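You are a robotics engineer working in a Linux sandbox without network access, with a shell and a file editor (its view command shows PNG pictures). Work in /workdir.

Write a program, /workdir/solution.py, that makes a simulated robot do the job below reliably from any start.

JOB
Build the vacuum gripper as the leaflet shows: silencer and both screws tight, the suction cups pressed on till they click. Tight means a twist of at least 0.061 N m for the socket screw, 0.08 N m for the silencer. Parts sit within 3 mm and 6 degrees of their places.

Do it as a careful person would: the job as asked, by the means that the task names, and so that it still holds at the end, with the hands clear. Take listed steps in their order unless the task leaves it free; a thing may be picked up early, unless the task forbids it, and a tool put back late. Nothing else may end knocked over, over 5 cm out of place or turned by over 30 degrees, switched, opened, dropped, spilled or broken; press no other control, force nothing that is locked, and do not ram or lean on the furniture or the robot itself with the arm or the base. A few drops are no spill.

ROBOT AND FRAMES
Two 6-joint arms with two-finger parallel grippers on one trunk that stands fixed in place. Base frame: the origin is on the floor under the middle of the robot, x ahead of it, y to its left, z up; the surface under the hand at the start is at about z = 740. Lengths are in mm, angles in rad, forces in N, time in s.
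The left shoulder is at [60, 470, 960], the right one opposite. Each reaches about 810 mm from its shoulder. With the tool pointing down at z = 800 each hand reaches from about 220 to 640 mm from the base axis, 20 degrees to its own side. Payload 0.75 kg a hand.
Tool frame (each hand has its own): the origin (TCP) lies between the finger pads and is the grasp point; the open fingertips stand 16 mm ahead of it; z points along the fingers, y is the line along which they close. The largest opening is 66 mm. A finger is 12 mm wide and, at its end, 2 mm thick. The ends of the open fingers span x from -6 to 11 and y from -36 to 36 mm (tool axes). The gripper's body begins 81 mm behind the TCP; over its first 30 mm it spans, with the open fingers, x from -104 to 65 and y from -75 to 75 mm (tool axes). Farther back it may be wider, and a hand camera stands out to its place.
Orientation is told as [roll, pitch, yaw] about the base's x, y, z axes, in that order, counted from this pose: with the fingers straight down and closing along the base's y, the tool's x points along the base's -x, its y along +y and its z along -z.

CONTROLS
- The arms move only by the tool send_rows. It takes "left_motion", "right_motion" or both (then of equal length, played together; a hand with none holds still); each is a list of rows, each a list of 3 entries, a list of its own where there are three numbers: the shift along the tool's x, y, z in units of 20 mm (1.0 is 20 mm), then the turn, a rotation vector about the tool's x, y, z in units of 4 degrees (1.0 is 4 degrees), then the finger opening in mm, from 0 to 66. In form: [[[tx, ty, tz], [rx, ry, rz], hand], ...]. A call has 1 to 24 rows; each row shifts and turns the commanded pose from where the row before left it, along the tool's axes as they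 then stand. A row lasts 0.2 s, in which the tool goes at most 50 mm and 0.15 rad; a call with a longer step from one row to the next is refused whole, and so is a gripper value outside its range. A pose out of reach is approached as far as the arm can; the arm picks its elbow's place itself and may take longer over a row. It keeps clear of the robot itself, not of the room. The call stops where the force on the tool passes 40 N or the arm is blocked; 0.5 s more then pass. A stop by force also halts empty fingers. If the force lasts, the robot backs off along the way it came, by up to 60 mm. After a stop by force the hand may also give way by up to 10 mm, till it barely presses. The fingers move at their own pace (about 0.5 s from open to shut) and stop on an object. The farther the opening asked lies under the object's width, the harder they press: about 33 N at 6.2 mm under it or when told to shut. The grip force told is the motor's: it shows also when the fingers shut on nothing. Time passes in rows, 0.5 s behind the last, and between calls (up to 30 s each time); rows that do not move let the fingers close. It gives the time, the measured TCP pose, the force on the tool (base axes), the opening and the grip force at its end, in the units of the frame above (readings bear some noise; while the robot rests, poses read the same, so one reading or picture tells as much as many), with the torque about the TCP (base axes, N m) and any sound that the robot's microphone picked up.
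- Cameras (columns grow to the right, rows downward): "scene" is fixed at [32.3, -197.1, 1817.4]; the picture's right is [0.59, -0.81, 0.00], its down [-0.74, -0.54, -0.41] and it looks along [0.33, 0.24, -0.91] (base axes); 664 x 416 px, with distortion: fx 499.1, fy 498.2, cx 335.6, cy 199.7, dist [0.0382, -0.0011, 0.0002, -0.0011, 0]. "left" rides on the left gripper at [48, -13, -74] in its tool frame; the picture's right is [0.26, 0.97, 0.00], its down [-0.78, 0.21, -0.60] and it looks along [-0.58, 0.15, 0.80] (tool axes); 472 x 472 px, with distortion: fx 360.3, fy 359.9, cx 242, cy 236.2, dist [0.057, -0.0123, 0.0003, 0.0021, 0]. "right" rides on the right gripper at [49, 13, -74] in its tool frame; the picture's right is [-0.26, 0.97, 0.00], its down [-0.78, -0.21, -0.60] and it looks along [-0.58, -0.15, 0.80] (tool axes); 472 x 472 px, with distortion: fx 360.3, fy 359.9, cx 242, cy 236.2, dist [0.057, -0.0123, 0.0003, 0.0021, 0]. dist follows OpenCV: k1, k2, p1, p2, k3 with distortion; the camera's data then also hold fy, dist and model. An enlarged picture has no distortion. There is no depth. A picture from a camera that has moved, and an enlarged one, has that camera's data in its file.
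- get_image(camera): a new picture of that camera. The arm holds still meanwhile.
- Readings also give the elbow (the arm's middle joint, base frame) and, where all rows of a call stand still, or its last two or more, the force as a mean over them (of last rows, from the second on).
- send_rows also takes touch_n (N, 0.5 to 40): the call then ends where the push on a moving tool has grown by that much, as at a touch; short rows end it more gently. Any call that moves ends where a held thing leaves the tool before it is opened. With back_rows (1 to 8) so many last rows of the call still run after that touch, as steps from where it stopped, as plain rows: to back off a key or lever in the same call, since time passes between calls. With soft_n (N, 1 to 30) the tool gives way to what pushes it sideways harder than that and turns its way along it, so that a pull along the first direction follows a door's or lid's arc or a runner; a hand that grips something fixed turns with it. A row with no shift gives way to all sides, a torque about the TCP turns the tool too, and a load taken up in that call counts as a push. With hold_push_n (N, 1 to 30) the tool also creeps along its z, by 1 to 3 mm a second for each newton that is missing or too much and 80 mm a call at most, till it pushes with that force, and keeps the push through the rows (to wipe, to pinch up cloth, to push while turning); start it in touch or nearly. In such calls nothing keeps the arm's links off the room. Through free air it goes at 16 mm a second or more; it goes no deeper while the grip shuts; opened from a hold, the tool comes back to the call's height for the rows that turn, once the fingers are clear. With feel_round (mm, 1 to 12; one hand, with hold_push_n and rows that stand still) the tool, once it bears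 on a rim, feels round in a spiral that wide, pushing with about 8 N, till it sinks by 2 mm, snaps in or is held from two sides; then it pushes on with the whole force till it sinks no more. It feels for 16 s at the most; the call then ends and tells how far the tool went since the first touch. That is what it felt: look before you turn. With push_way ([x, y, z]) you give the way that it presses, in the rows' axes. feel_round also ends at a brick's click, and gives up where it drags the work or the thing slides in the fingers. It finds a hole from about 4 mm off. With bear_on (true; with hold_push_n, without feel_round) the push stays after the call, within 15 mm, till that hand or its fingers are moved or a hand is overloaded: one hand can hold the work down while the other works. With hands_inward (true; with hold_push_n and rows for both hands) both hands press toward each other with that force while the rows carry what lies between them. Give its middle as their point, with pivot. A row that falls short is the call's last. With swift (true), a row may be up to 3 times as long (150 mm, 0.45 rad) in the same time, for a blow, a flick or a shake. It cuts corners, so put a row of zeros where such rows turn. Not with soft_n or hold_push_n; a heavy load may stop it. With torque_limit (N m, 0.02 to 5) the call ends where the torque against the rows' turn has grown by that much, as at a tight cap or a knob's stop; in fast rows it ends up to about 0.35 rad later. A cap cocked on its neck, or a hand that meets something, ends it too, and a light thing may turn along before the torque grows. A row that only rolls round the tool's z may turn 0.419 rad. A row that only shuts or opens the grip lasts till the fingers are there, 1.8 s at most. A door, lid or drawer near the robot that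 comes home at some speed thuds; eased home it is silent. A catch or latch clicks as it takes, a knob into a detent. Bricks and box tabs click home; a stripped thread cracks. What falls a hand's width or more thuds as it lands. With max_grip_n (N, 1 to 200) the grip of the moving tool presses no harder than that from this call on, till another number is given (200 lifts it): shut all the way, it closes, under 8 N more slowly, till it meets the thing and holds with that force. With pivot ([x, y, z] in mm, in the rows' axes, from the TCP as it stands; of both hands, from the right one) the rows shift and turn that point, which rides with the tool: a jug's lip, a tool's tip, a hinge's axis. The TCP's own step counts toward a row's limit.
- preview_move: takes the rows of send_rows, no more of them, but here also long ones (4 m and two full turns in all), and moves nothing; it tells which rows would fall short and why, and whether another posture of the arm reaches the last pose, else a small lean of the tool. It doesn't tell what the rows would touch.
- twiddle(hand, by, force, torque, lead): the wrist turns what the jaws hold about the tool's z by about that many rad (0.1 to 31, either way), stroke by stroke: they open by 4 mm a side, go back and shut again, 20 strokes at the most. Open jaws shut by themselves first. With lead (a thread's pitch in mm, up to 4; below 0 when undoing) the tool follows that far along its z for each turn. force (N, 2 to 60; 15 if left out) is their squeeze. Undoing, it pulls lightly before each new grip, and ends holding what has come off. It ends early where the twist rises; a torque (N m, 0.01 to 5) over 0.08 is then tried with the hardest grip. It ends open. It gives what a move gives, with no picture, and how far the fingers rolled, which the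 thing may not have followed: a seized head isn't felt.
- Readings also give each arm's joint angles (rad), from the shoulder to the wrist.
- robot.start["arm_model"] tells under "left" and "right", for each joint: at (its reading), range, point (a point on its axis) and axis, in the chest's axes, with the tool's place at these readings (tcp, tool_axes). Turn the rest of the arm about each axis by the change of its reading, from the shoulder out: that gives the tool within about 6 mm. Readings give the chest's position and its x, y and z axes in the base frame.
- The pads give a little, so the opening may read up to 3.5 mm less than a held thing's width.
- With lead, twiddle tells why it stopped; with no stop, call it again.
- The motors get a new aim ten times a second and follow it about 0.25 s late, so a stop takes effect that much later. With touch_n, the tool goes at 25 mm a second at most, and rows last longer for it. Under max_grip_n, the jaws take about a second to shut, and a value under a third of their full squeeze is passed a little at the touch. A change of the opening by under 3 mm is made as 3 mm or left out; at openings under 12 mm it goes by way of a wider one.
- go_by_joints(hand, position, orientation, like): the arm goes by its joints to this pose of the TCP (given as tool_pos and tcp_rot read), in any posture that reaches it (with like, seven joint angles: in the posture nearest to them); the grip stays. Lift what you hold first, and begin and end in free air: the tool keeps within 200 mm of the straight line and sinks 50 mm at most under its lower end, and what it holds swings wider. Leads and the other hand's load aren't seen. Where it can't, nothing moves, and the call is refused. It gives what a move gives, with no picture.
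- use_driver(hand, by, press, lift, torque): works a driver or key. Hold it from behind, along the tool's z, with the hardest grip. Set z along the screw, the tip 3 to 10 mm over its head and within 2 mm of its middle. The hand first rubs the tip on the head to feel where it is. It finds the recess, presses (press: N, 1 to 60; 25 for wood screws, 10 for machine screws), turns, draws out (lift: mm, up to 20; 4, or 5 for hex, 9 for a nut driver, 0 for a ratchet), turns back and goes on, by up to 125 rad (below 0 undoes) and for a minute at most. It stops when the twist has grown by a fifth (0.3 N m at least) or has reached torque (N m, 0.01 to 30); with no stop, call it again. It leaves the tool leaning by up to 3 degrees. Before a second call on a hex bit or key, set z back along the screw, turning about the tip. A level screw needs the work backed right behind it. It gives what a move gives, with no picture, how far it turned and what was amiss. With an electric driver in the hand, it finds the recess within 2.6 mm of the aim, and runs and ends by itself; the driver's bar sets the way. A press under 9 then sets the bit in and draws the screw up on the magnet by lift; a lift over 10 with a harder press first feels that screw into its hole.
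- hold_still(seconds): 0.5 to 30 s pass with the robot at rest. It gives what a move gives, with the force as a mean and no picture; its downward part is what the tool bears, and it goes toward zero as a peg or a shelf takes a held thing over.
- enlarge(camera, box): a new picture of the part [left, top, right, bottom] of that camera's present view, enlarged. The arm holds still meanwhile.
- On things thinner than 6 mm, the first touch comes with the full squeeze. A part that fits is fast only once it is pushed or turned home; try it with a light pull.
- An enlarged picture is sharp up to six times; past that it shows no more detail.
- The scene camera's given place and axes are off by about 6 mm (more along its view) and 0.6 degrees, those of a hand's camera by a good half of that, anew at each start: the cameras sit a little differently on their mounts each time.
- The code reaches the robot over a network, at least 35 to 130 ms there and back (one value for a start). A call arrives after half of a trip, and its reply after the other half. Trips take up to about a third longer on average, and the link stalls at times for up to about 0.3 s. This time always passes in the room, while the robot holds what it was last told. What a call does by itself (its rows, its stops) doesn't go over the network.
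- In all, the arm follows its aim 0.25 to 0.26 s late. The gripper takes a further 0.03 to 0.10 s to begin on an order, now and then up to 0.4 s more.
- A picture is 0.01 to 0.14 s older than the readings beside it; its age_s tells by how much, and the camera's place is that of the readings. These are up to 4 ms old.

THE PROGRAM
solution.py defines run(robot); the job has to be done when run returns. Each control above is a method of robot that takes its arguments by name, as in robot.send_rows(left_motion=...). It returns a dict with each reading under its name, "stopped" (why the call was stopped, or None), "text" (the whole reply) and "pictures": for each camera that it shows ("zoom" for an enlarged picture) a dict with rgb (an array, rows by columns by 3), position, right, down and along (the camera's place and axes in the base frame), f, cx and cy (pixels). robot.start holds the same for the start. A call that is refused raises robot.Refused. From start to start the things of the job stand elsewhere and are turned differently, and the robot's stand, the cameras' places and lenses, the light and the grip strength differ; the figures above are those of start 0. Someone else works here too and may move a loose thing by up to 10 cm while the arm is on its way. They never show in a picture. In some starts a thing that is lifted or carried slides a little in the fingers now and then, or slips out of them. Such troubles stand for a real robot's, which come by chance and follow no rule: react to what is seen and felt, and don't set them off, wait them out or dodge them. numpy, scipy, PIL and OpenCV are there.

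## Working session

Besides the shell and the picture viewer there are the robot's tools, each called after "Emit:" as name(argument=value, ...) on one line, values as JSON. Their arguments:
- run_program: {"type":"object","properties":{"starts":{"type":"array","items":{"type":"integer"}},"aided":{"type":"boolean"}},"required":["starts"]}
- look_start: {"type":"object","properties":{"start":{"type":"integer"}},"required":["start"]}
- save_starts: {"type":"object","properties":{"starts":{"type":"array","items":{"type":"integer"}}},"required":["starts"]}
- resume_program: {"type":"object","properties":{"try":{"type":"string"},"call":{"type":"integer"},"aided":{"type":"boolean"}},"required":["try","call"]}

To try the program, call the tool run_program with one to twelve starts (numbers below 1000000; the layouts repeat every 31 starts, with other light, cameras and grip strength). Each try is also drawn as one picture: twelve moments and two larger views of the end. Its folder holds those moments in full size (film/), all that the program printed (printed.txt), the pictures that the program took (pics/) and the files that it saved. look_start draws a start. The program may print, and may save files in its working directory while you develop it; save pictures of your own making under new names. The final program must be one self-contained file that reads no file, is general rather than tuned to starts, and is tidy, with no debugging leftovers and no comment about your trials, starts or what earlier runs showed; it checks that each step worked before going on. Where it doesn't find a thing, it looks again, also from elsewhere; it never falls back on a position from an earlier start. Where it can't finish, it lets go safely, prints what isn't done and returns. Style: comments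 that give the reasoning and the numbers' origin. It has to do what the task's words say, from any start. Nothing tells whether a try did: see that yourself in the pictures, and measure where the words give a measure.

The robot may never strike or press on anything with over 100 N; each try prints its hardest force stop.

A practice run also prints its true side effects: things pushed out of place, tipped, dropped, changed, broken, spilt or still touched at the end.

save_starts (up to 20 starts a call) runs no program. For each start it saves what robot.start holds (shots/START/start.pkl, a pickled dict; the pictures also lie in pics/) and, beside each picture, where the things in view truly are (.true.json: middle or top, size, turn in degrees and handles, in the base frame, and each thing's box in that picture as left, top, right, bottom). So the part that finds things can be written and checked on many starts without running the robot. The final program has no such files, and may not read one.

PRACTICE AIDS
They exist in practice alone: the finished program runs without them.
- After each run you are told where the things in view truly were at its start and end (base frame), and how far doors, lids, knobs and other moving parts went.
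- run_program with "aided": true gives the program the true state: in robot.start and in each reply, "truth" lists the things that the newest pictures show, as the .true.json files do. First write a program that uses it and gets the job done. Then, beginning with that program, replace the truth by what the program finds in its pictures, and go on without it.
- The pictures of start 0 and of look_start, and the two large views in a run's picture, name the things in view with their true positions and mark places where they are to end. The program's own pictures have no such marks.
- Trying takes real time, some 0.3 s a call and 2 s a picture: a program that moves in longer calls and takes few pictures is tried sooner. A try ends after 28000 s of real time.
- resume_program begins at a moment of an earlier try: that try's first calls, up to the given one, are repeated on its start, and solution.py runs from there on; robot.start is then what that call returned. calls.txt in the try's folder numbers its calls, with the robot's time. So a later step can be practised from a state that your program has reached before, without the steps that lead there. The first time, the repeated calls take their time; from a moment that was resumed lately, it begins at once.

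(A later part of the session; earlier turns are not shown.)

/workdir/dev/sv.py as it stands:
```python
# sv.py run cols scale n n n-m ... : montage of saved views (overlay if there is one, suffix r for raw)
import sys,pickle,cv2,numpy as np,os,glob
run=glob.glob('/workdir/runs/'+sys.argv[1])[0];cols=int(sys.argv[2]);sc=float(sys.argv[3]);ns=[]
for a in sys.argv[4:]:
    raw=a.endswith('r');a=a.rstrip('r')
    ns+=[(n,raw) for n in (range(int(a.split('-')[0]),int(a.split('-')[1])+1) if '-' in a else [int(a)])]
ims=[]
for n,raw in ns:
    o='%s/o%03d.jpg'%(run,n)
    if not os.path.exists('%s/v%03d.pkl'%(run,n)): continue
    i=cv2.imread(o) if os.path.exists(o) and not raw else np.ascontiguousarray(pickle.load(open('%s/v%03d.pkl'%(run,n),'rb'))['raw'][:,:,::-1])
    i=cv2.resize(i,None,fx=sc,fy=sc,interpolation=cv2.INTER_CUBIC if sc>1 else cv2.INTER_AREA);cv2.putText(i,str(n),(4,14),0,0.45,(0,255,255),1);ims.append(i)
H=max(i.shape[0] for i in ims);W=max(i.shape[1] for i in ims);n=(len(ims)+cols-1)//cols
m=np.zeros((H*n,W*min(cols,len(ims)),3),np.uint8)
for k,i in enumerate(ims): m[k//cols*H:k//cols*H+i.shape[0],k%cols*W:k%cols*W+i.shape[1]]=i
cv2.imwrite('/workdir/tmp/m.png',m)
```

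Emit:
run_program(starts=[125,129,130,154,185,134,135,136,137,138,139,140], aided=true)

```text
start 125: the program ran to its end; ended at 917 s after 631 calls; force stops 0; side effects: none; picture: runs/034_start125/film.png
truly, at the start (base frame, mm): brass stem middle [494.0, 261.0, 766.0], turned 103.0 degrees; brass stem middle [533.0, 536.0, 766.0], turned 165.0 degrees; brass stem middle [425.0, 511.0, 766.0], turned 40.0 degrees; brass stem middle [483.0, 26.0, 766.0], turned -23.0 degrees; keeper middle [533.0, 421.0, 756.0], turned -112.0 degrees; suction cup middle [551.0, 156.0, 754.0], turned -138.0 degrees; suction cup middle [341.0, -254.0, 754.0], turned 85.0 degrees; suction cup middle [567.0, -81.0, 754.0], turned -72.0 degrees; suction cup middle [269.0, -121.0, 754.0], turned 173.0 degrees; socket screw middle [475.0, -109.0, 763.0], turned -93.0 degrees; socket screw middle [474.0, -142.0, 763.0], turned -93.0 degrees; silencer middle [587.0, 300.0, 761.0], turned 116.0 degrees; hex driver middle [471.0, -193.0, 807.0], turned -93.0 degrees; peg board middle [360.0, -110.0, 747.0], turned -90.0 degrees; screw block middle [473.0, -154.0, 755.0], turned -93.0 degrees; silencer block middle [320.0, 50.0, 747.0], turned -90.0 degrees
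truly, at the end (base frame, mm): brass stem middle [411.0, 98.0, 812.0], turned 147.0 degrees; brass stem middle [479.0, 202.0, 812.0], turned 120.0 degrees; brass stem middle [411.0, 202.0, 812.0], turned -4.0 degrees; brass stem middle [471.0, 66.0, 765.0], turned 40.0 degrees; keeper middle [533.0, 421.0, 756.0], turned -112.0 degrees; suction cup middle [551.0, 156.0, 754.0], turned -138.0 degrees; suction cup middle [341.0, -254.0, 754.0], turned 85.0 degrees; suction cup middle [567.0, -81.0, 754.0], turned -72.0 degrees; suction cup middle [269.0, -121.0, 754.0], turned 173.0 degrees; silencer middle [445.0, 38.0, 806.0], turned 79.0 degrees; stem board middle [360.0, 420.0, 751.0], turned -90.0 degrees; hex driver middle [471.0, -193.0, 807.0], turned -93.0 degrees; keeper rest middle [533.0, 421.0, 746.0], turned -112.0 degrees; screw block middle [473.0, -154.0, 755.0], turned -93.0 degrees; peg board middle [360.0, -110.0, 747.0], turned -90.0 degrees
Trying anew: injected drop.
Trying anew: no stem is to be seen.
Trying anew: no stem is to be seen.
Trying anew: no stem is to be seen.
Trying anew: no stem is to be seen.
Trying anew: no stem is to be seen.
Trying anew: no stem is to be seen.
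Not done: fit a stem, fit a keeper, fit a screw, tighten a screw, fit a screw, tighten a screw, fit a suction cup, fit a suction cup, fit a suction cup, fit a suction cup.

start 129: the program ran to its end; ended at 1113 s after 734 calls; force stops 0; side effects: none; picture: runs/034_start129/film.png
truly, at the start (base frame, mm): brass stem middle [277.0, 254.0, 766.0], turned 144.0 degrees; brass stem middle [636.0, 436.0, 766.0], turned -34.0 degrees; brass stem middle [331.0, 163.0, 766.0], turned -125.0 degrees; brass stem middle [325.0, 253.0, 748.0], turned -8.0 degrees; keeper middle [473.0, 384.0, 756.0], turned -75.0 degrees; suction cup middle [325.0, -14.0, 754.0], turned -172.0 degrees; suction cup middle [493.0, 247.0, 754.0], turned -30.0 degrees; suction cup middle [377.0, 223.0, 754.0], turned 15.0 degrees; suction cup middle [532.0, 21.0, 754.0], turned 175.0 degrees; socket screw middle [477.0, -84.0, 763.0], turned -91.0 degrees; socket screw middle [476.0, -117.0, 763.0], turned -91.0 degrees; silencer middle [550.0, -87.0, 761.0], turned 115.0 degrees; silencer block middle [320.0, 50.0, 747.0], turned -90.0 degrees; peg board middle [360.0, -110.0, 747.0], turned -90.0 degrees; hex driver middle [474.0, -168.0, 807.0], turned -91.0 degrees; screw block middle [476.0, -129.0, 755.0], turned -91.0 degrees
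truly, at the end (base frame, mm): brass stem middle [479.0, 202.0, 812.0], turned 154.0 degrees; brass stem middle [479.0, 98.0, 812.0], turned -79.0 degrees; brass stem middle [411.0, 202.0, 812.0], turned -122.0 degrees; brass stem middle [411.0, 98.0, 812.0], turned 146.0 degrees; keeper middle [444.0, 150.0, 809.0], turned 90.0 degrees; suction cup middle [325.0, -14.0, 754.0], turned -172.0 degrees; suction cup middle [633.0, 300.0, 758.0], turned -110.0 degrees; suction cup middle [388.0, 224.0, 754.0], turned 26.0 degrees; suction cup middle [532.0, 21.0, 754.0], turned 175.0 degrees; socket screw middle [445.0, 174.0, 804.0], turned 15.0 degrees; socket screw middle [445.0, 126.0, 804.0], turned 16.0 degrees; silencer middle [445.0, 38.0, 806.0], turned 151.0 degrees; silencer block middle [320.0, 50.0, 747.0], turned -90.0 degrees; peg board middle [360.0, -110.0, 747.0], turned -90.0 degrees; screw block middle [476.0, -129.0, 755.0], turned -91.0 degrees; stem board middle [324.0, 409.0, 751.0], turned -97.0 degrees
Trying anew: injected drop.
Trying anew: injected drop.
Trying anew: injected drop.
Trying anew: injected drop.
Trying anew: stopped in row 12 (left hand): the held thing left the tool; the commanded pose is now the measured one.
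Trying anew: injected drop.
CRASH

start 130: the program ran to its end; ended at 912 s after 590 calls; force stops 0; side effects: none; picture: runs/034_start130/film.png
truly, at the start (base frame, mm): brass stem middle [237.0, 218.0, 766.0], turned -92.0 degrees; brass stem middle [222.0, 66.0, 766.0], turned -120.0 degrees; brass stem middle [298.0, -23.0, 766.0], turned -79.0 degrees; brass stem middle [358.0, 58.0, 766.0], turned -22.0 degrees; keeper middle [491.0, 92.0, 756.0], turned -110.0 degrees; suction cup middle [328.0, -132.0, 754.0], turned 29.0 degrees; suction cup middle [387.0, -370.0, 754.0], turned -110.0 degrees; suction cup middle [519.0, -128.0, 754.0], turned -167.0 degrees; suction cup middle [336.0, -223.0, 762.0], turned 56.0 degrees; socket screw middle [488.0, -304.0, 763.0], turned -99.0 degrees; socket screw middle [482.0, -336.0, 763.0], turned -99.0 degrees; silencer middle [274.0, -97.0, 761.0], turned -95.0 degrees; hex driver middle [473.0, -386.0, 807.0], turned -99.0 degrees; peg board middle [313.0, -260.0, 747.0], turned -93.0 degrees; stem board middle [310.0, 220.0, 751.0], turned -90.0 degrees; silencer block middle [270.0, -150.0, 747.0], turned -90.0 degrees
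truly, at the end (base frame, mm): brass stem middle [361.0, 2.0, 812.0], turned -13.0 degrees; brass stem middle [361.0, -102.0, 812.0], turned -65.0 degrees; brass stem middle [429.0, -102.0, 812.0], turned -46.0 degrees; brass stem middle [429.0, 2.0, 812.0], turned 2.0 degrees; keeper middle [500.0, 0.0, 752.0], turned -83.0 degrees; suction cup middle [328.0, -132.0, 754.0], turned 29.0 degrees; suction cup middle [387.0, -370.0, 754.0], turned -110.0 degrees; suction cup middle [519.0, -128.0, 754.0], turned -167.0 degrees; suction cup middle [336.0, -223.0, 762.0], turned 56.0 degrees; socket screw middle [482.0, -336.0, 763.0], turned -99.0 degrees; silencer middle [395.0, -162.0, 806.0], turned -122.0 degrees; hex driver middle [473.0, -386.0, 807.0], turned -99.0 degrees; screw block middle [480.0, -348.0, 755.0], turned -99.0 degrees; peg board middle [313.0, -260.0, 747.0], turned -93.0 degrees; stem board middle [310.0, 220.0, 751.0], turned -90.0 degrees; silencer block middle [270.0, -150.0, 747.0], turned -90.0 degrees
Trying anew: injected drop.
Trying anew: injected drop.
Looking again: the keeper is not where it was seen.
Trying anew: injected drop.
Looking again: the keeper is not where it was seen.
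Trying anew: the fingers missed the keeper.
Not done: fit a keeper, fit a screw, tighten a screw, fit a screw, tighten a screw, fit a suction cup, fit a suction cup, fit a suction cup, fit a suction cup.

start 154: the program ran to its end; ended at 1564 s after 1073 calls; force stops 0; side effects: none; picture: runs/034_start154/film.png
truly, at the start (base frame, mm): brass stem middle [476.0, 106.0, 766.0], turned 2.0 degrees; brass stem middle [619.0, 532.0, 766.0], turned -102.0 degrees; brass stem middle [597.0, 486.0, 766.0], turned 89.0 degrees; brass stem middle [515.0, 232.0, 766.0], turned -177.0 degrees; keeper middle [594.0, 370.0, 756.0], turned -99.0 degrees; suction cup middle [432.0, -35.0, 754.0], turned -57.0 degrees; suction cup middle [420.0, 247.0, 754.0], turned -16.0 degrees; suction cup middle [640.0, 66.0, 754.0], turned -156.0 degrees; suction cup middle [426.0, -159.0, 762.0], turned -54.0 degrees; socket screw middle [595.0, -97.0, 763.0], turned -93.0 degrees; socket screw middle [593.0, -130.0, 763.0], turned -93.0 degrees; silencer middle [612.0, 7.0, 761.0], turned 105.0 degrees; peg board middle [427.0, -140.0, 747.0], turned -90.0 degrees; silencer block middle [420.0, 50.0, 747.0], turned -90.0 degrees; hex driver middle [589.0, -180.0, 807.0], turned -93.0 degrees; screw block middle [592.0, -142.0, 755.0], turned -93.0 degrees
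truly, at the end (base frame, mm): brass stem middle [579.0, 98.0, 812.0], turned -32.0 degrees; brass stem middle [511.0, 202.0, 812.0], turned 56.0 degrees; brass stem middle [579.0, 202.0, 812.0], turned -107.0 degrees; keeper middle [544.0, 149.0, 809.0], turned -90.0 degrees; suction cup middle [511.0, 202.0, 844.0], turned -17.0 degrees; socket screw middle [545.0, 174.0, 799.0], turned -101.0 degrees; stem board middle [460.0, 420.0, 751.0], turned -90.0 degrees; keeper rest middle [593.0, 370.0, 746.0], turned -99.0 degrees; peg board middle [427.0, -140.0, 747.0], turned -90.0 degrees
Trying anew: the silencer did not go in.
The vacuum gripper is built.

start 185: the program ran to its end; ended at 1686 s after 1095 calls; force stops 0; side effects: none; picture: runs/034_start185/film.png
truly, at the start (base frame, mm): brass stem middle [476.0, 106.0, 766.0], turned 2.0 degrees; brass stem middle [619.0, 532.0, 766.0], turned -102.0 degrees; brass stem middle [597.0, 486.0, 766.0], turned 89.0 degrees; brass stem middle [515.0, 232.0, 766.0], turned -177.0 degrees; keeper middle [594.0, 370.0, 756.0], turned -99.0 degrees; suction cup middle [432.0, -35.0, 754.0], turned -57.0 degrees; suction cup middle [640.0, 66.0, 754.0], turned -156.0 degrees; suction cup middle [426.0, -159.0, 762.0], turned -54.0 degrees; socket screw middle [595.0, -97.0, 763.0], turned -93.0 degrees; socket screw middle [593.0, -130.0, 763.0], turned -93.0 degrees; silencer middle [612.0, 7.0, 761.0], turned 105.0 degrees; stem board middle [460.0, 420.0, 751.0], turned -90.0 degrees; keeper rest middle [594.0, 370.0, 746.0], turned -99.0 degrees; peg board middle [427.0, -140.0, 747.0], turned -90.0 degrees; silencer block middle [420.0, 50.0, 747.0], turned -90.0 degrees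; hex driver middle [589.0, -180.0, 807.0], turned -93.0 degrees
truly, at the end (base frame, mm): brass stem middle [579.0, 202.0, 812.0], turned -12.0 degrees; brass stem middle [511.0, 98.0, 812.0], turned -124.0 degrees; brass stem middle [511.0, 202.0, 812.0], turned 56.0 degrees; brass stem middle [579.0, 98.0, 812.0], turned -111.0 degrees; keeper middle [545.0, 149.0, 809.0], turned -90.0 degrees; suction cup middle [579.0, 202.0, 844.0], turned -23.0 degrees; suction cup middle [511.0, 202.0, 844.0], turned -17.0 degrees; suction cup middle [579.0, 98.0, 844.0], turned 167.0 degrees; suction cup middle [511.0, 98.0, 844.0], turned -168.0 degrees; socket screw middle [545.0, 126.0, 799.0], turned 168.0 degrees; socket screw middle [545.0, 174.0, 799.0], turned -95.0 degrees; silencer middle [545.0, 38.0, 806.0], turned 81.0 degrees; stem board middle [460.0, 420.0, 751.0], turned -90.0 degrees; keeper rest middle [591.0, 370.0, 746.0], turned -99.0 degrees; hex driver middle [590.0, -179.0, 807.0], turned -94.0 degrees; peg board middle [427.0, -140.0, 747.0], turned -90.0 degrees
Trying anew: stopped in row 6 (right hand): the held thing left the tool; the commanded pose is now the measured one.
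Looking again: something has been moved.
Looking again: the suction cup is not where it was seen.
Trying anew: the suction cup sits askew in the fingers.
The vacuum gripper is built.

start 134: the program ran to its end; ended at 1101 s after 725 calls; force stops 0; side effects: none; picture: runs/034_start134/film.png
truly, at the start (base frame, mm): brass stem middle [420.0, 288.0, 766.0], turned 176.0 degrees; brass stem middle [283.0, -14.0, 766.0], turned 166.0 degrees; brass stem middle [348.0, -17.0, 766.0], turned 26.0 degrees; brass stem middle [283.0, 333.0, 766.0], turned -126.0 degrees; keeper middle [409.0, 168.0, 756.0], turned -86.0 degrees; suction cup middle [290.0, -497.0, 754.0], turned -98.0 degrees; suction cup middle [339.0, -208.0, 754.0], turned -8.0 degrees; suction cup middle [414.0, -497.0, 754.0], turned -27.0 degrees; suction cup middle [504.0, -219.0, 754.0], turned -18.0 degrees; silencer middle [427.0, -188.0, 761.0], turned -134.0 degrees; stem board middle [310.0, 170.0, 751.0], turned -90.0 degrees; silencer block middle [270.0, -200.0, 747.0], turned -90.0 degrees; peg board middle [310.0, -360.0, 747.0], turned -90.0 degrees; hex driver middle [510.0, -427.0, 807.0], turned -75.0 degrees; leaflet middle [674.0, -61.0, 873.0], turned -96.0 degrees; screw block middle [501.0, -390.0, 755.0], turned -75.0 degrees
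truly, at the end (base frame, mm): brass stem middle [361.0, -48.0, 812.0], turned 87.0 degrees; brass stem middle [429.0, -152.0, 812.0], turned -39.0 degrees; keeper middle [394.0, -100.0, 809.0], turned -90.0 degrees; suction cup middle [290.0, -497.0, 754.0], turned -98.0 degrees; suction cup middle [339.0, -208.0, 754.0], turned -8.0 degrees; suction cup middle [414.0, -497.0, 754.0], turned -27.0 degrees; suction cup middle [504.0, -219.0, 754.0], turned -18.0 degrees; socket screw middle [395.0, -76.0, 804.0], turned 12.0 degrees; socket screw middle [395.0, -124.0, 804.0], turned 20.0 degrees; silencer middle [395.0, -212.0, 806.0], turned -42.0 degrees; silencer block middle [270.0, -200.0, 747.0], turned -90.0 degrees; peg board middle [310.0, -360.0, 747.0], turned -90.0 degrees; leaflet middle [674.0, -61.0, 873.0], turned -96.0 degrees; screw block middle [501.0, -390.0, 755.0], turned -76.0 degrees; keeper rest middle [419.0, 161.0, 746.0], turned -86.0 degrees; hex driver middle [511.0, -426.0, 807.0], turned -76.0 degrees
Trying anew: injected drop.
Trying anew: injected drop.
Trying anew: injected drop.
Trying anew: injected drop.
Trying anew: the hand did not get to the keeper.
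Trying anew: the hand did not get to the keeper.
CRASH

start 135: the program ran to its end; ended at 963 s after 632 calls; force stops 0; side effects: none; picture: runs/034_start135/film.png
truly, at the start (base frame, mm): brass stem middle [503.0, 165.0, 766.0], turned -134.0 degrees; brass stem middle [258.0, 222.0, 766.0], turned 97.0 degrees; brass stem middle [278.0, 346.0, 766.0], turned -66.0 degrees; brass stem middle [435.0, 291.0, 766.0], turned 99.0 degrees; keeper middle [418.0, 135.0, 756.0], turned -85.0 degrees; suction cup middle [265.0, -101.0, 754.0], turned 78.0 degrees; suction cup middle [310.0, -492.0, 754.0], turned -105.0 degrees; suction cup middle [336.0, -276.0, 754.0], turned -152.0 degrees; suction cup middle [408.0, -432.0, 755.0], turned 82.0 degrees; socket screw middle [470.0, -368.0, 763.0], turned -71.0 degrees; silencer middle [352.0, -1.0, 761.0], turned -172.0 degrees; stem board middle [310.0, 170.0, 751.0], turned -90.0 degrees; silencer block middle [270.0, -200.0, 747.0], turned -90.0 degrees; leaflet middle [656.0, 28.0, 873.0], turned -83.0 degrees; peg board middle [330.0, -389.0, 747.0], turned -94.0 degrees; hex driver middle [496.0, -447.0, 807.0], turned -71.0 degrees
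truly, at the end (base frame, mm): brass stem middle [361.0, -48.0, 812.0], turned -157.0 degrees; brass stem middle [429.0, -48.0, 812.0], turned -141.0 degrees; brass stem middle [429.0, -152.0, 812.0], turned 83.0 degrees; brass stem middle [361.0, -152.0, 812.0], turned -125.0 degrees; keeper middle [394.0, -101.0, 809.0], turned -90.0 degrees; suction cup middle [265.0, -101.0, 754.0], turned 78.0 degrees; suction cup middle [310.0, -492.0, 754.0], turned -105.0 degrees; suction cup middle [336.0, -276.0, 754.0], turned -152.0 degrees; suction cup middle [408.0, -432.0, 755.0], turned 82.0 degrees; socket screw middle [395.0, -76.0, 804.0], turned 15.0 degrees; socket screw middle [395.0, -124.0, 804.0], turned 45.0 degrees; silencer middle [395.0, -212.0, 806.0], turned 105.0 degrees; silencer block middle [270.0, -200.0, 747.0], turned -90.0 degrees; peg board middle [330.0, -389.0, 747.0], turned -94.0 degrees; leaflet middle [656.0, 28.0, 873.0], turned -83.0 degrees; keeper rest middle [414.0, 152.0, 746.0], turned -80.0 degrees
Trying anew: injected drop.
Trying anew: injected drop.
Looking again: the keeper is not where it was seen.
Trying anew: injected drop.
Trying anew: injected drop.
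CRASH

start 136: the program ran to its end; ended at 888 s after 580 calls; force stops 0; side effects: none; picture: runs/034_start136/film.png
truly, at the start (base frame, mm): brass stem middle [657.0, 253.0, 766.0], turned -169.0 degrees; brass stem middle [636.0, -3.0, 766.0], turned 2.0 degrees; brass stem middle [334.0, 74.0, 766.0], turned 64.0 degrees; brass stem middle [433.0, 110.0, 766.0], turned -127.0 degrees; keeper middle [526.0, 169.0, 756.0], turned -76.0 degrees; suction cup middle [599.0, -60.0, 754.0], turned -76.0 degrees; suction cup middle [411.0, 1.0, 754.0], turned -162.0 degrees; suction cup middle [349.0, -8.0, 754.0], turned 6.0 degrees; suction cup middle [484.0, -238.0, 754.0], turned -128.0 degrees; socket screw middle [558.0, -181.0, 763.0], turned -67.0 degrees; socket screw middle [571.0, -212.0, 763.0], turned -67.0 degrees; silencer middle [550.0, -385.0, 761.0], turned -64.0 degrees; stem board middle [410.0, 270.0, 751.0], turned -90.0 degrees; silencer block middle [370.0, -100.0, 747.0], turned -90.0 degrees; peg board middle [410.0, -260.0, 747.0], turned -90.0 degrees; hex driver middle [590.0, -259.0, 807.0], turned -67.0 degrees
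truly, at the end (base frame, mm): brass stem middle [529.0, 52.0, 812.0], turned 170.0 degrees; brass stem middle [608.0, 11.0, 748.0], turned -77.0 degrees; brass stem middle [461.0, -52.0, 812.0], turned 40.0 degrees; brass stem middle [461.0, 52.0, 812.0], turned -126.0 degrees; keeper middle [526.0, 169.0, 756.0], turned -76.0 degrees; suction cup middle [411.0, 1.0, 754.0], turned -162.0 degrees; suction cup middle [349.0, -8.0, 754.0], turned 6.0 degrees; suction cup middle [484.0, -238.0, 754.0], turned -128.0 degrees; silencer middle [495.0, -112.0, 806.0], turned -47.0 degrees; stem board middle [410.0, 270.0, 751.0], turned -90.0 degrees; peg board middle [410.0, -260.0, 747.0], turned -90.0 degrees; hex driver middle [590.0, -259.0, 807.0], turned -67.0 degrees; screw block middle [576.0, -223.0, 755.0], turned -67.0 degrees; keeper rest middle [526.0, 169.0, 746.0], turned -76.0 degrees
Trying anew: injected drop.
Trying anew: there is no way to bring a stem to its place.
Trying anew: there is no way to bring a stem to its place.
Trying anew: there is no way to bring a stem to its place.
Trying anew: there is no way to bring a stem to its place.
Trying anew: there is no way to bring a stem to its place.
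Trying anew: there is no way to bring a stem to its place.
Not done: fit a stem, fit a keeper, fit a screw, tighten a screw, fit a screw, tighten a screw, fit a suction cup, fit a suction cup, fit a suction cup, fit a suction cup.

start 137: the program ran to its end; ended at 1069 s after 698 calls; force stops 0; side effects: none; picture: runs/034_start137/film.png
truly, at the start (base frame, mm): brass stem middle [357.0, 56.0, 766.0], turned 103.0 degrees; brass stem middle [492.0, 116.0, 766.0], turned -116.0 degrees; brass stem middle [447.0, 112.0, 766.0], turned -76.0 degrees; brass stem middle [394.0, -31.0, 766.0], turned -157.0 degrees; keeper middle [608.0, 216.0, 756.0], turned -100.0 degrees; suction cup middle [562.0, -170.0, 754.0], turned -111.0 degrees; suction cup middle [458.0, -356.0, 754.0], turned -9.0 degrees; suction cup middle [621.0, -259.0, 754.0], turned -104.0 degrees; suction cup middle [368.0, -359.0, 754.0], turned -35.0 degrees; socket screw middle [535.0, -245.0, 763.0], turned -86.0 degrees; socket screw middle [537.0, -278.0, 763.0], turned -86.0 degrees; silencer middle [450.0, -134.0, 761.0], turned 147.0 degrees; hex driver middle [540.0, -329.0, 807.0], turned -86.0 degrees; silencer block middle [370.0, -100.0, 747.0], turned -90.0 degrees; peg board middle [410.0, -260.0, 747.0], turned -90.0 degrees; stem board middle [410.0, 270.0, 751.0], turned -90.0 degrees
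truly, at the end (base frame, mm): brass stem middle [529.0, -52.0, 812.0], turned 101.0 degrees; brass stem middle [529.0, 52.0, 812.0], turned -79.0 degrees; brass stem middle [461.0, 52.0, 812.0], turned -79.0 degrees; brass stem middle [461.0, -52.0, 812.0], turned -157.0 degrees; keeper middle [495.0, -1.0, 809.0], turned -90.0 degrees; suction cup middle [562.0, -170.0, 754.0], turned -111.0 degrees; suction cup middle [458.0, -356.0, 754.0], turned -9.0 degrees; suction cup middle [621.0, -259.0, 754.0], turned -104.0 degrees; suction cup middle [368.0, -359.0, 754.0], turned -35.0 degrees; socket screw middle [495.0, 24.0, 804.0], turned -27.0 degrees; socket screw middle [495.0, -24.0, 804.0], turned 22.0 degrees; silencer middle [495.0, -112.0, 806.0], turned 155.0 degrees; silencer block middle [370.0, -100.0, 747.0], turned -90.0 degrees; peg board middle [410.0, -260.0, 747.0], turned -90.0 degrees; leaflet middle [774.0, -108.0, 873.0], turned -89.0 degrees; screw block middle [538.0, -290.0, 755.0], turned -86.0 degrees
Trying anew: injected drop.
Trying anew: injected drop.
Trying anew: injected drop.
Trying anew: injected drop.
Trying anew: injected drop.
CRASH

start 138: the program ran to its end; ended at 1270 s after 804 calls; force stops 0; side effects: none; picture: runs/034_start138/film.png
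truly, at the start (base frame, mm): brass stem middle [605.0, 190.0, 766.0], turned -6.0 degrees; brass stem middle [437.0, -20.0, 766.0], turned 1.0 degrees; brass stem middle [356.0, 26.0, 766.0], turned -161.0 degrees; brass stem middle [487.0, 269.0, 766.0], turned 108.0 degrees; keeper middle [555.0, 81.0, 756.0], turned -71.0 degrees; suction cup middle [466.0, -477.0, 754.0], turned 59.0 degrees; suction cup middle [577.0, -252.0, 754.0], turned 81.0 degrees; suction cup middle [445.0, -342.0, 762.0], turned 170.0 degrees; suction cup middle [603.0, -76.0, 754.0], turned -97.0 degrees; socket screw middle [640.0, -362.0, 763.0], turned -124.0 degrees; socket screw middle [622.0, -389.0, 763.0], turned -124.0 degrees; silencer middle [617.0, -137.0, 761.0], turned -36.0 degrees; stem board middle [410.0, 170.0, 751.0], turned -90.0 degrees; keeper rest middle [555.0, 81.0, 746.0], turned -71.0 degrees; silencer block middle [370.0, -200.0, 747.0], turned -90.0 degrees; peg board middle [435.0, -328.0, 747.0], turned -97.0 degrees
truly, at the end (base frame, mm): brass stem middle [461.0, -48.0, 812.0], turned -6.0 degrees; brass stem middle [529.0, -152.0, 812.0], turned 46.0 degrees; brass stem middle [461.0, -152.0, 812.0], turned 176.0 degrees; brass stem middle [529.0, -48.0, 812.0], turned -175.0 degrees; keeper middle [495.0, -101.0, 809.0], turned -90.0 degrees; suction cup middle [466.0, -477.0, 754.0], turned 59.0 degrees; suction cup middle [577.0, -252.0, 754.0], turned 81.0 degrees; suction cup middle [445.0, -342.0, 762.0], turned 170.0 degrees; suction cup middle [388.0, -119.0, 754.0], turned 169.0 degrees; socket screw middle [495.0, -124.0, 804.0], turned -91.0 degrees; socket screw middle [495.0, -76.0, 804.0], turned 66.0 degrees; silencer middle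 [495.0, -212.0, 806.0], turned 19.0 degrees; silencer block middle [370.0, -200.0, 747.0], turned -90.0 degrees; peg board middle [435.0, -328.0, 747.0], turned -97.0 degrees; leaflet middle [755.0, -42.0, 873.0], turned -93.0 degrees; keeper rest middle [639.0, 106.0, 746.0], turned -98.0 degrees
Trying anew: injected drop.
Trying anew: injected drop.
Trying anew: the fingers missed the keeper.
Trying anew: stopped in row 6 (left hand): the held thing left the tool; the commanded pose is now the measured one.
Trying anew: injected drop.
Trying anew: injected drop.
Trying anew: injected drop.
CRASH

start 139: the program ran to its end; ended at 1106 s after 738 calls; force stops 0; side effects: none; picture: runs/034_start139/film.png
truly, at the start (base frame, mm): brass stem middle [486.0, 134.0, 766.0], turned -102.0 degrees; brass stem middle [446.0, 97.0, 766.0], turned 57.0 degrees; brass stem middle [672.0, 177.0, 766.0], turned -101.0 degrees; brass stem middle [362.0, 319.0, 766.0], turned -44.0 degrees; keeper middle [577.0, 287.0, 756.0], turned -108.0 degrees; suction cup middle [395.0, -352.0, 754.0], turned 25.0 degrees; suction cup middle [453.0, 41.0, 754.0], turned 88.0 degrees; suction cup middle [478.0, -216.0, 762.0], turned -114.0 degrees; suction cup middle [683.0, -148.0, 754.0], turned 54.0 degrees; socket screw middle [575.0, -195.0, 763.0], turned -89.0 degrees; socket screw middle [576.0, -228.0, 763.0], turned -89.0 degrees; silencer middle [420.0, 187.0, 761.0], turned 82.0 degrees; stem board middle [460.0, 320.0, 751.0], turned -90.0 degrees; silencer block middle [420.0, -50.0, 747.0], turned -90.0 degrees; peg board middle [461.0, -177.0, 747.0], turned -82.0 degrees; hex driver middle [577.0, -279.0, 807.0], turned -89.0 degrees
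truly, at the end (base frame, mm): brass stem middle [511.0, 102.0, 812.0], turned -80.0 degrees; brass stem middle [511.0, -2.0, 812.0], turned 11.0 degrees; brass stem middle [579.0, -2.0, 812.0], turned -101.0 degrees; brass stem middle [579.0, 102.0, 812.0], turned 146.0 degrees; keeper middle [596.0, 261.0, 753.0], turned -111.0 degrees; suction cup middle [395.0, -352.0, 754.0], turned 25.0 degrees; suction cup middle [453.0, 41.0, 754.0], turned 88.0 degrees; suction cup middle [478.0, -216.0, 762.0], turned -114.0 degrees; suction cup middle [683.0, -148.0, 754.0], turned 54.0 degrees; silencer middle [545.0, -62.0, 806.0], turned -5.0 degrees; stem board middle [460.0, 320.0, 751.0], turned -90.0 degrees; hex driver middle [577.0, -279.0, 807.0], turned -89.0 degrees; keeper rest middle [580.0, 291.0, 746.0], turned -112.0 degrees; peg board middle [461.0, -177.0, 747.0], turned -82.0 degrees; screw block middle [576.0, -240.0, 755.0], turned -89.0 degrees
Trying anew: injected drop.
Trying anew: injected drop.
Trying anew: injected drop.
Trying anew: the hand did not get to the keeper.
Looking again: the keeper is not where it was seen.
Trying anew: the hand did not get to the keeper.
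Looking again: the keeper is not where it was seen.
Not done: fit a keeper, fit a screw, tighten a screw, fit a screw, tighten a screw, fit a suction cup, fit a suction cup, fit a suction cup, fit a suction cup.

start 140: the program ran to its end; ended at 1083 s after 664 calls; force stops 0; side effects: none; picture: runs/034_start140/film.png
truly, at the start (base frame, mm): brass stem middle [403.0, -39.0, 766.0], turned 176.0 degrees; brass stem middle [619.0, 35.0, 766.0], turned 89.0 degrees; brass stem middle [337.0, -46.0, 766.0], turned -48.0 degrees; brass stem middle [376.0, 13.0, 766.0], turned 8.0 degrees; keeper middle [556.0, 174.0, 756.0], turned -79.0 degrees; suction cup middle [459.0, -463.0, 754.0], turned -88.0 degrees; suction cup middle [379.0, -318.0, 762.0], turned 78.0 degrees; suction cup middle [412.0, -261.0, 754.0], turned 34.0 degrees; suction cup middle [503.0, 24.0, 754.0], turned -84.0 degrees; socket screw middle [536.0, -241.0, 763.0], turned -81.0 degrees; socket screw middle [542.0, -274.0, 763.0], turned -81.0 degrees; silencer middle [602.0, -121.0, 761.0], turned -97.0 degrees; hex driver middle [549.0, -324.0, 807.0], turned -81.0 degrees; stem board middle [410.0, 170.0, 751.0], turned -90.0 degrees; peg board middle [410.0, -360.0, 747.0], turned -90.0 degrees; silencer block middle [370.0, -200.0, 747.0], turned -90.0 degrees
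truly, at the end (base frame, mm): brass stem middle [529.0, -152.0, 812.0], turned -172.0 degrees; brass stem middle [461.0, -48.0, 812.0], turned 101.0 degrees; brass stem middle [461.0, -152.0, 812.0], turned -72.0 degrees; brass stem middle [529.0, -48.0, 812.0], turned -35.0 degrees; keeper middle [495.0, -101.0, 809.0], turned -90.0 degrees; suction cup middle [379.0, -318.0, 762.0], turned 78.0 degrees; suction cup middle [412.0, -261.0, 754.0], turned 34.0 degrees; suction cup middle [503.0, 24.0, 754.0], turned -84.0 degrees; socket screw middle [495.0, -124.0, 804.0], turned 2.0 degrees; socket screw middle [495.0, -76.0, 804.0], turned 45.0 degrees; silencer middle [495.0, -212.0, 806.0], turned -167.0 degrees; silencer block middle [370.0, -200.0, 747.0], turned -90.0 degrees; screw block middle [543.0, -286.0, 755.0], turned -81.0 degrees; peg board middle [410.0, -360.0, 747.0], turned -90.0 degrees; leaflet middle [804.0, -143.0, 873.0], turned -107.0 degrees; stem board middle [410.0, 170.0, 751.0], turned -90.0 degrees
Trying anew: injected drop.
Trying anew: injected drop.
Trying anew: injected drop.
Trying anew: injected drop.
Trying anew: injected drop.
CRASH
```

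```bash
cd /workdir; L(){ grep -v "checkpoint\|candidate\|leaflet\|board\|block" runs/034_start$1/log.txt; }; L 154 | grep -A200 -m1 "MOVE silencer" | grep "MOVE\|MISS\|hold\|body\|TROU\|sight\|width" | head -32 | cut -c1-150; echo; L 139 | grep -A100 "fallen" | grep "  at \|MOVE\|sight\|at grasp\|TROU\|width\|] keeper" | cut -c1-160 | tail -24
```

```text
[78 134s v29] MOVE silencer right [617.   7. 760.] -> [549.  38. 808.]  w 19 cost 4.3 pick 48/584 [ 0.2  0.4 -0.2] put 48/569 [-0.7  0.6  1. ]
[82 148s v31] sight [-1.52 -0.32 -0.21] [-0.5  -0.54  0.47  0.  ] 103 1.00 0.91 [612.   7. 761.] t0 y105.0
[86 154s v31] width 17.6 32.8 [ 0.23 -0.25 -0.22]
[89 159s v32] hold [0.1 0.2 0.4] -1deg 27 0.40 [550.2  40.5 836.5] [547.  41. 837.] t0 y83.0
[89 159s v32] hold [-2.5  0.8 -6.4] -19deg 28 0.48 [541.1  37.3 841.8] [547.  41. 837.] t0 y83.0
[90 159s v33] body [-0.43 -0.72 -0.22] 63 0.89
[96 167s v33] MISS [1.85 1.22 4.72]
[99 171s v34] hold [ 2.6  0.1 -0.3] -0deg 23 0.32 [547.7  36.7 833.6] [545.  37. 833.] t7 y80.0
[99 171s v34] hold [ 3.   0.3 -1.3] -0deg 31 0.44 [546.8  36.5 833.9] [545.  37. 833.] t7 y80.0
[100 171s v35] body [-0.59 -0.6  -0.18] 60 0.88
[105 178s v35] MISS [1.83 0.94 4.73]
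[108 181s v36] hold [2.7 0.1 0.3] 1deg 25 0.35 [548.   37.1 831.7] [545.  38. 832.] t7 y80.0
[108 181s v36] hold [ 2.6  0.4 -1.3] -2deg 28 0.41 [546.1  36.6 832.9] [545.  38. 832.] t7 y80.0
[109 181s v37] body [-0.69 -0.52 -0.23] 63 0.91
[114 188s v37] MISS [1.48 0.32 5.13]
[117 192s v38] hold [2.8 0.1 0.3] 1deg 32 0.44 [547.2  36.3 828.4] [544.  37. 828.] t6 y80.0
[117 192s v38] hold [ 2.8  0.6 -2.5] -2deg 31 0.44 [544.   35.5 830.2] [544.  37. 828.] t6 y80.0
[118 192s v39] body [-0.61 -0.61 -0.28] 64 0.91
[121 197s v39] MISS [0.25 1.43 5.72]
[124 200s v40] hold [ 2.7  0.3 -0.6] -0deg 27 0.38 [545.1  39.8 832.7] [543.  41. 832.] t7 y80.0
[124 200s v40] hold [ 3.5  0.6 -2.5] 1deg 31 0.43 [543.6  39.5 833.3] [543.  41. 832.] t7 y80.0
[125 200s v41] body [-0.74 -0.68 -0.1 ] 65 0.87
[131 208s v41] MISS [2.04 0.99 2.87]
[134 212s v42] hold [2.8 0.1 0.3] 1deg 29 0.40 [548.   38.4 834.4] [545.  39. 834.] t7 y80.0
[134 212s v42] hold [ 3.7  0.3 -1.1] 3deg 31 0.42 [547.1  38.2 834.6] [545.  39. 834.] t7 y80.0
[135 212s v43] body [-0.31 -0.58 -0.11] 62 0.89
[141 219s v43] MISS [4.2  1.85 4.03]
[144 223s v44] hold [ 1.8 -0.1 -0.2] 1deg 14 0.19 [546.6  40.1 837. ] [542.  40. 836.] t17 y82.0
[144 223s v44] hold [ 1.8  0.2 -9.2] -10deg 29 0.44 [536.8  36.4 842.7] [542.  40. 836.] t17 y82.0
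[145 223s v45] body [-0.81 -0.72  0.01] 68 0.89
[154 234s v45] MISS [ 0.47 -0.16  5.  ]
[157 238s v46] hold [ 1.7 -0.1  0.1] 1deg 12 0.17 [547.7  37.7 836.1] [543.  37. 836.] t18 y82.0
```

```bash
cd /workdir; python3 dev/sv.py 034_start154 4 0.75 32r 34r 44r 33r; grep -A22 -m1 "MOVE silencer" runs/034_start154/log.txt | grep "hover\|sink" | cut -c1-120; grep "  at \|MOVE kee\|sight\|at grasp\|TROU\|width\|] keeper\|fallen" runs/034_start139/log.txt | cut -c1-160 | tail -26
```

```text
[93 164s v33] hover [ 0.07 -0.32  1.96]
[94 165s v33]   sink 3 [0.22 0.86 1.12] [-9.3 -9.4  7.9] 17.6
[95 166s v33]   sink 3 [0.58 1.28 1.21] [-8.9 -9.5  9.3] 17.6
[96 167s v33]   sink 6 [1.38 1.56 1.14] [-5.3 -6.3 11.4] 17.6
[102 174s v35] hover [0.26 0.35 2.34]
[103 175s v35]   sink 3 [0.44 0.35 2.02] [1.2 0.4 4.4] 17.6
[104 176s v35]   sink 3 [0.82 0.46 1.81] [ 1.5 -0.2  4.9] 17.6
[105 178s v35]   sink 6 [1.58 0.47 1.2 ] [-0.2 -5.   7.6] 17.6
[430 656s v84] width 25.5 27.8 [ 0.77 -0.35 -0.25]
[432 661s v84] TROUBLE injected drop
[488 732s v110] keeper 0.74535656
[488 732s v110] MOVE keeper left [586. 286. 756.] -> [553.  46. 808.]  w 26 cost 4.6 pick 24/448 [ 0.1  0.4 -0.1] put 24/536 [-0.4  0.9  1. ]
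[491 745s v112] sight [-0.06  2.05 -1.47] [ 0.14 -0.22 -0.72 -0.02] 170 1.00 0.91 [578. 291. 756.] t0 y-107.0
[494 749s v112] at grasp [ 0.75 -0.44 -0.07]
[495 750s v112] width 25.5 27.9 [ 0.95 -0.44 -0.06]
[497 755s v112] TROUBLE injected drop
[553 826s v138] keeper 0.6824218
[553 826s v138] MOVE keeper left [604. 258. 744.] -> [553.  46. 808.]  w 26 cost 5.6 pick 8/531 [-0.   0.9  0. ] put 8/581 [-0.1  1.3  0.7]
[556 840s v140] sight [-4.44  1.42 -1.66] [-3.21  0.27 -0.4  -0.06] 66 0.47 0.80 [590. 262. 753.] t7 y-108.0
[559 844s v140] at grasp [7.33 0.33 9.39]
[559 844s v140] TROUBLE the hand did not get to the keeper
[615 918s v166] keeper 0.6764642
[615 918s v166] MOVE keeper left [598. 258. 756.] -> [553.  46. 808.]  w 26 cost 4.7 pick 16/495 [-0.   0.7  0. ] put 16/558 [-0.2  1.1  0.8]
[618 931s v168] sight [  0.14   2.07 -10.69] [ 3.35  1.66 -6.52 -0.06] 64 0.38 0.78 [592. 262. 753.] t7 y-109.0
[618 931s v168] TROUBLE the keeper is not where it was seen
[673 1002s v194] keeper 0.68721926
[673 1002s v194] MOVE keeper left [606. 258. 744.] -> [553.  46. 808.]  w 26 cost 5.8 pick 16/503 [-0.   0.7  0. ] put 16/558 [-0.2  1.1  0.8]
[676 1015s v196] sight [-2.93  0.91 -2.34] [-2.96 -0.25 -2.26 -0.07] 64 0.44 0.75 [592. 262. 753.] t7 y-109.0
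[678 1018s v196] at grasp [ 8.19 -1.42  9.18]
[678 1018s v196] TROUBLE the hand did not get to the keeper
[734 1090s v222] keeper 0.6879425
[734 1090s v222] MOVE keeper left [610. 258. 744.] -> [553.  46. 808.]  w 26 cost 6.5 pick 24/482 [ 0.1  0.5 -0.1] put 24/536 [-0.4  0.9  1. ]
[737 1103s v224] sight [-1.79 -0.22 -2.99] [-0.75  1.6  -1.67 -0.05] 64 0.38 0.80 [596. 261. 753.] t7 y-111.0
[737 1103s v224] TROUBLE the keeper is not where it was seen
```

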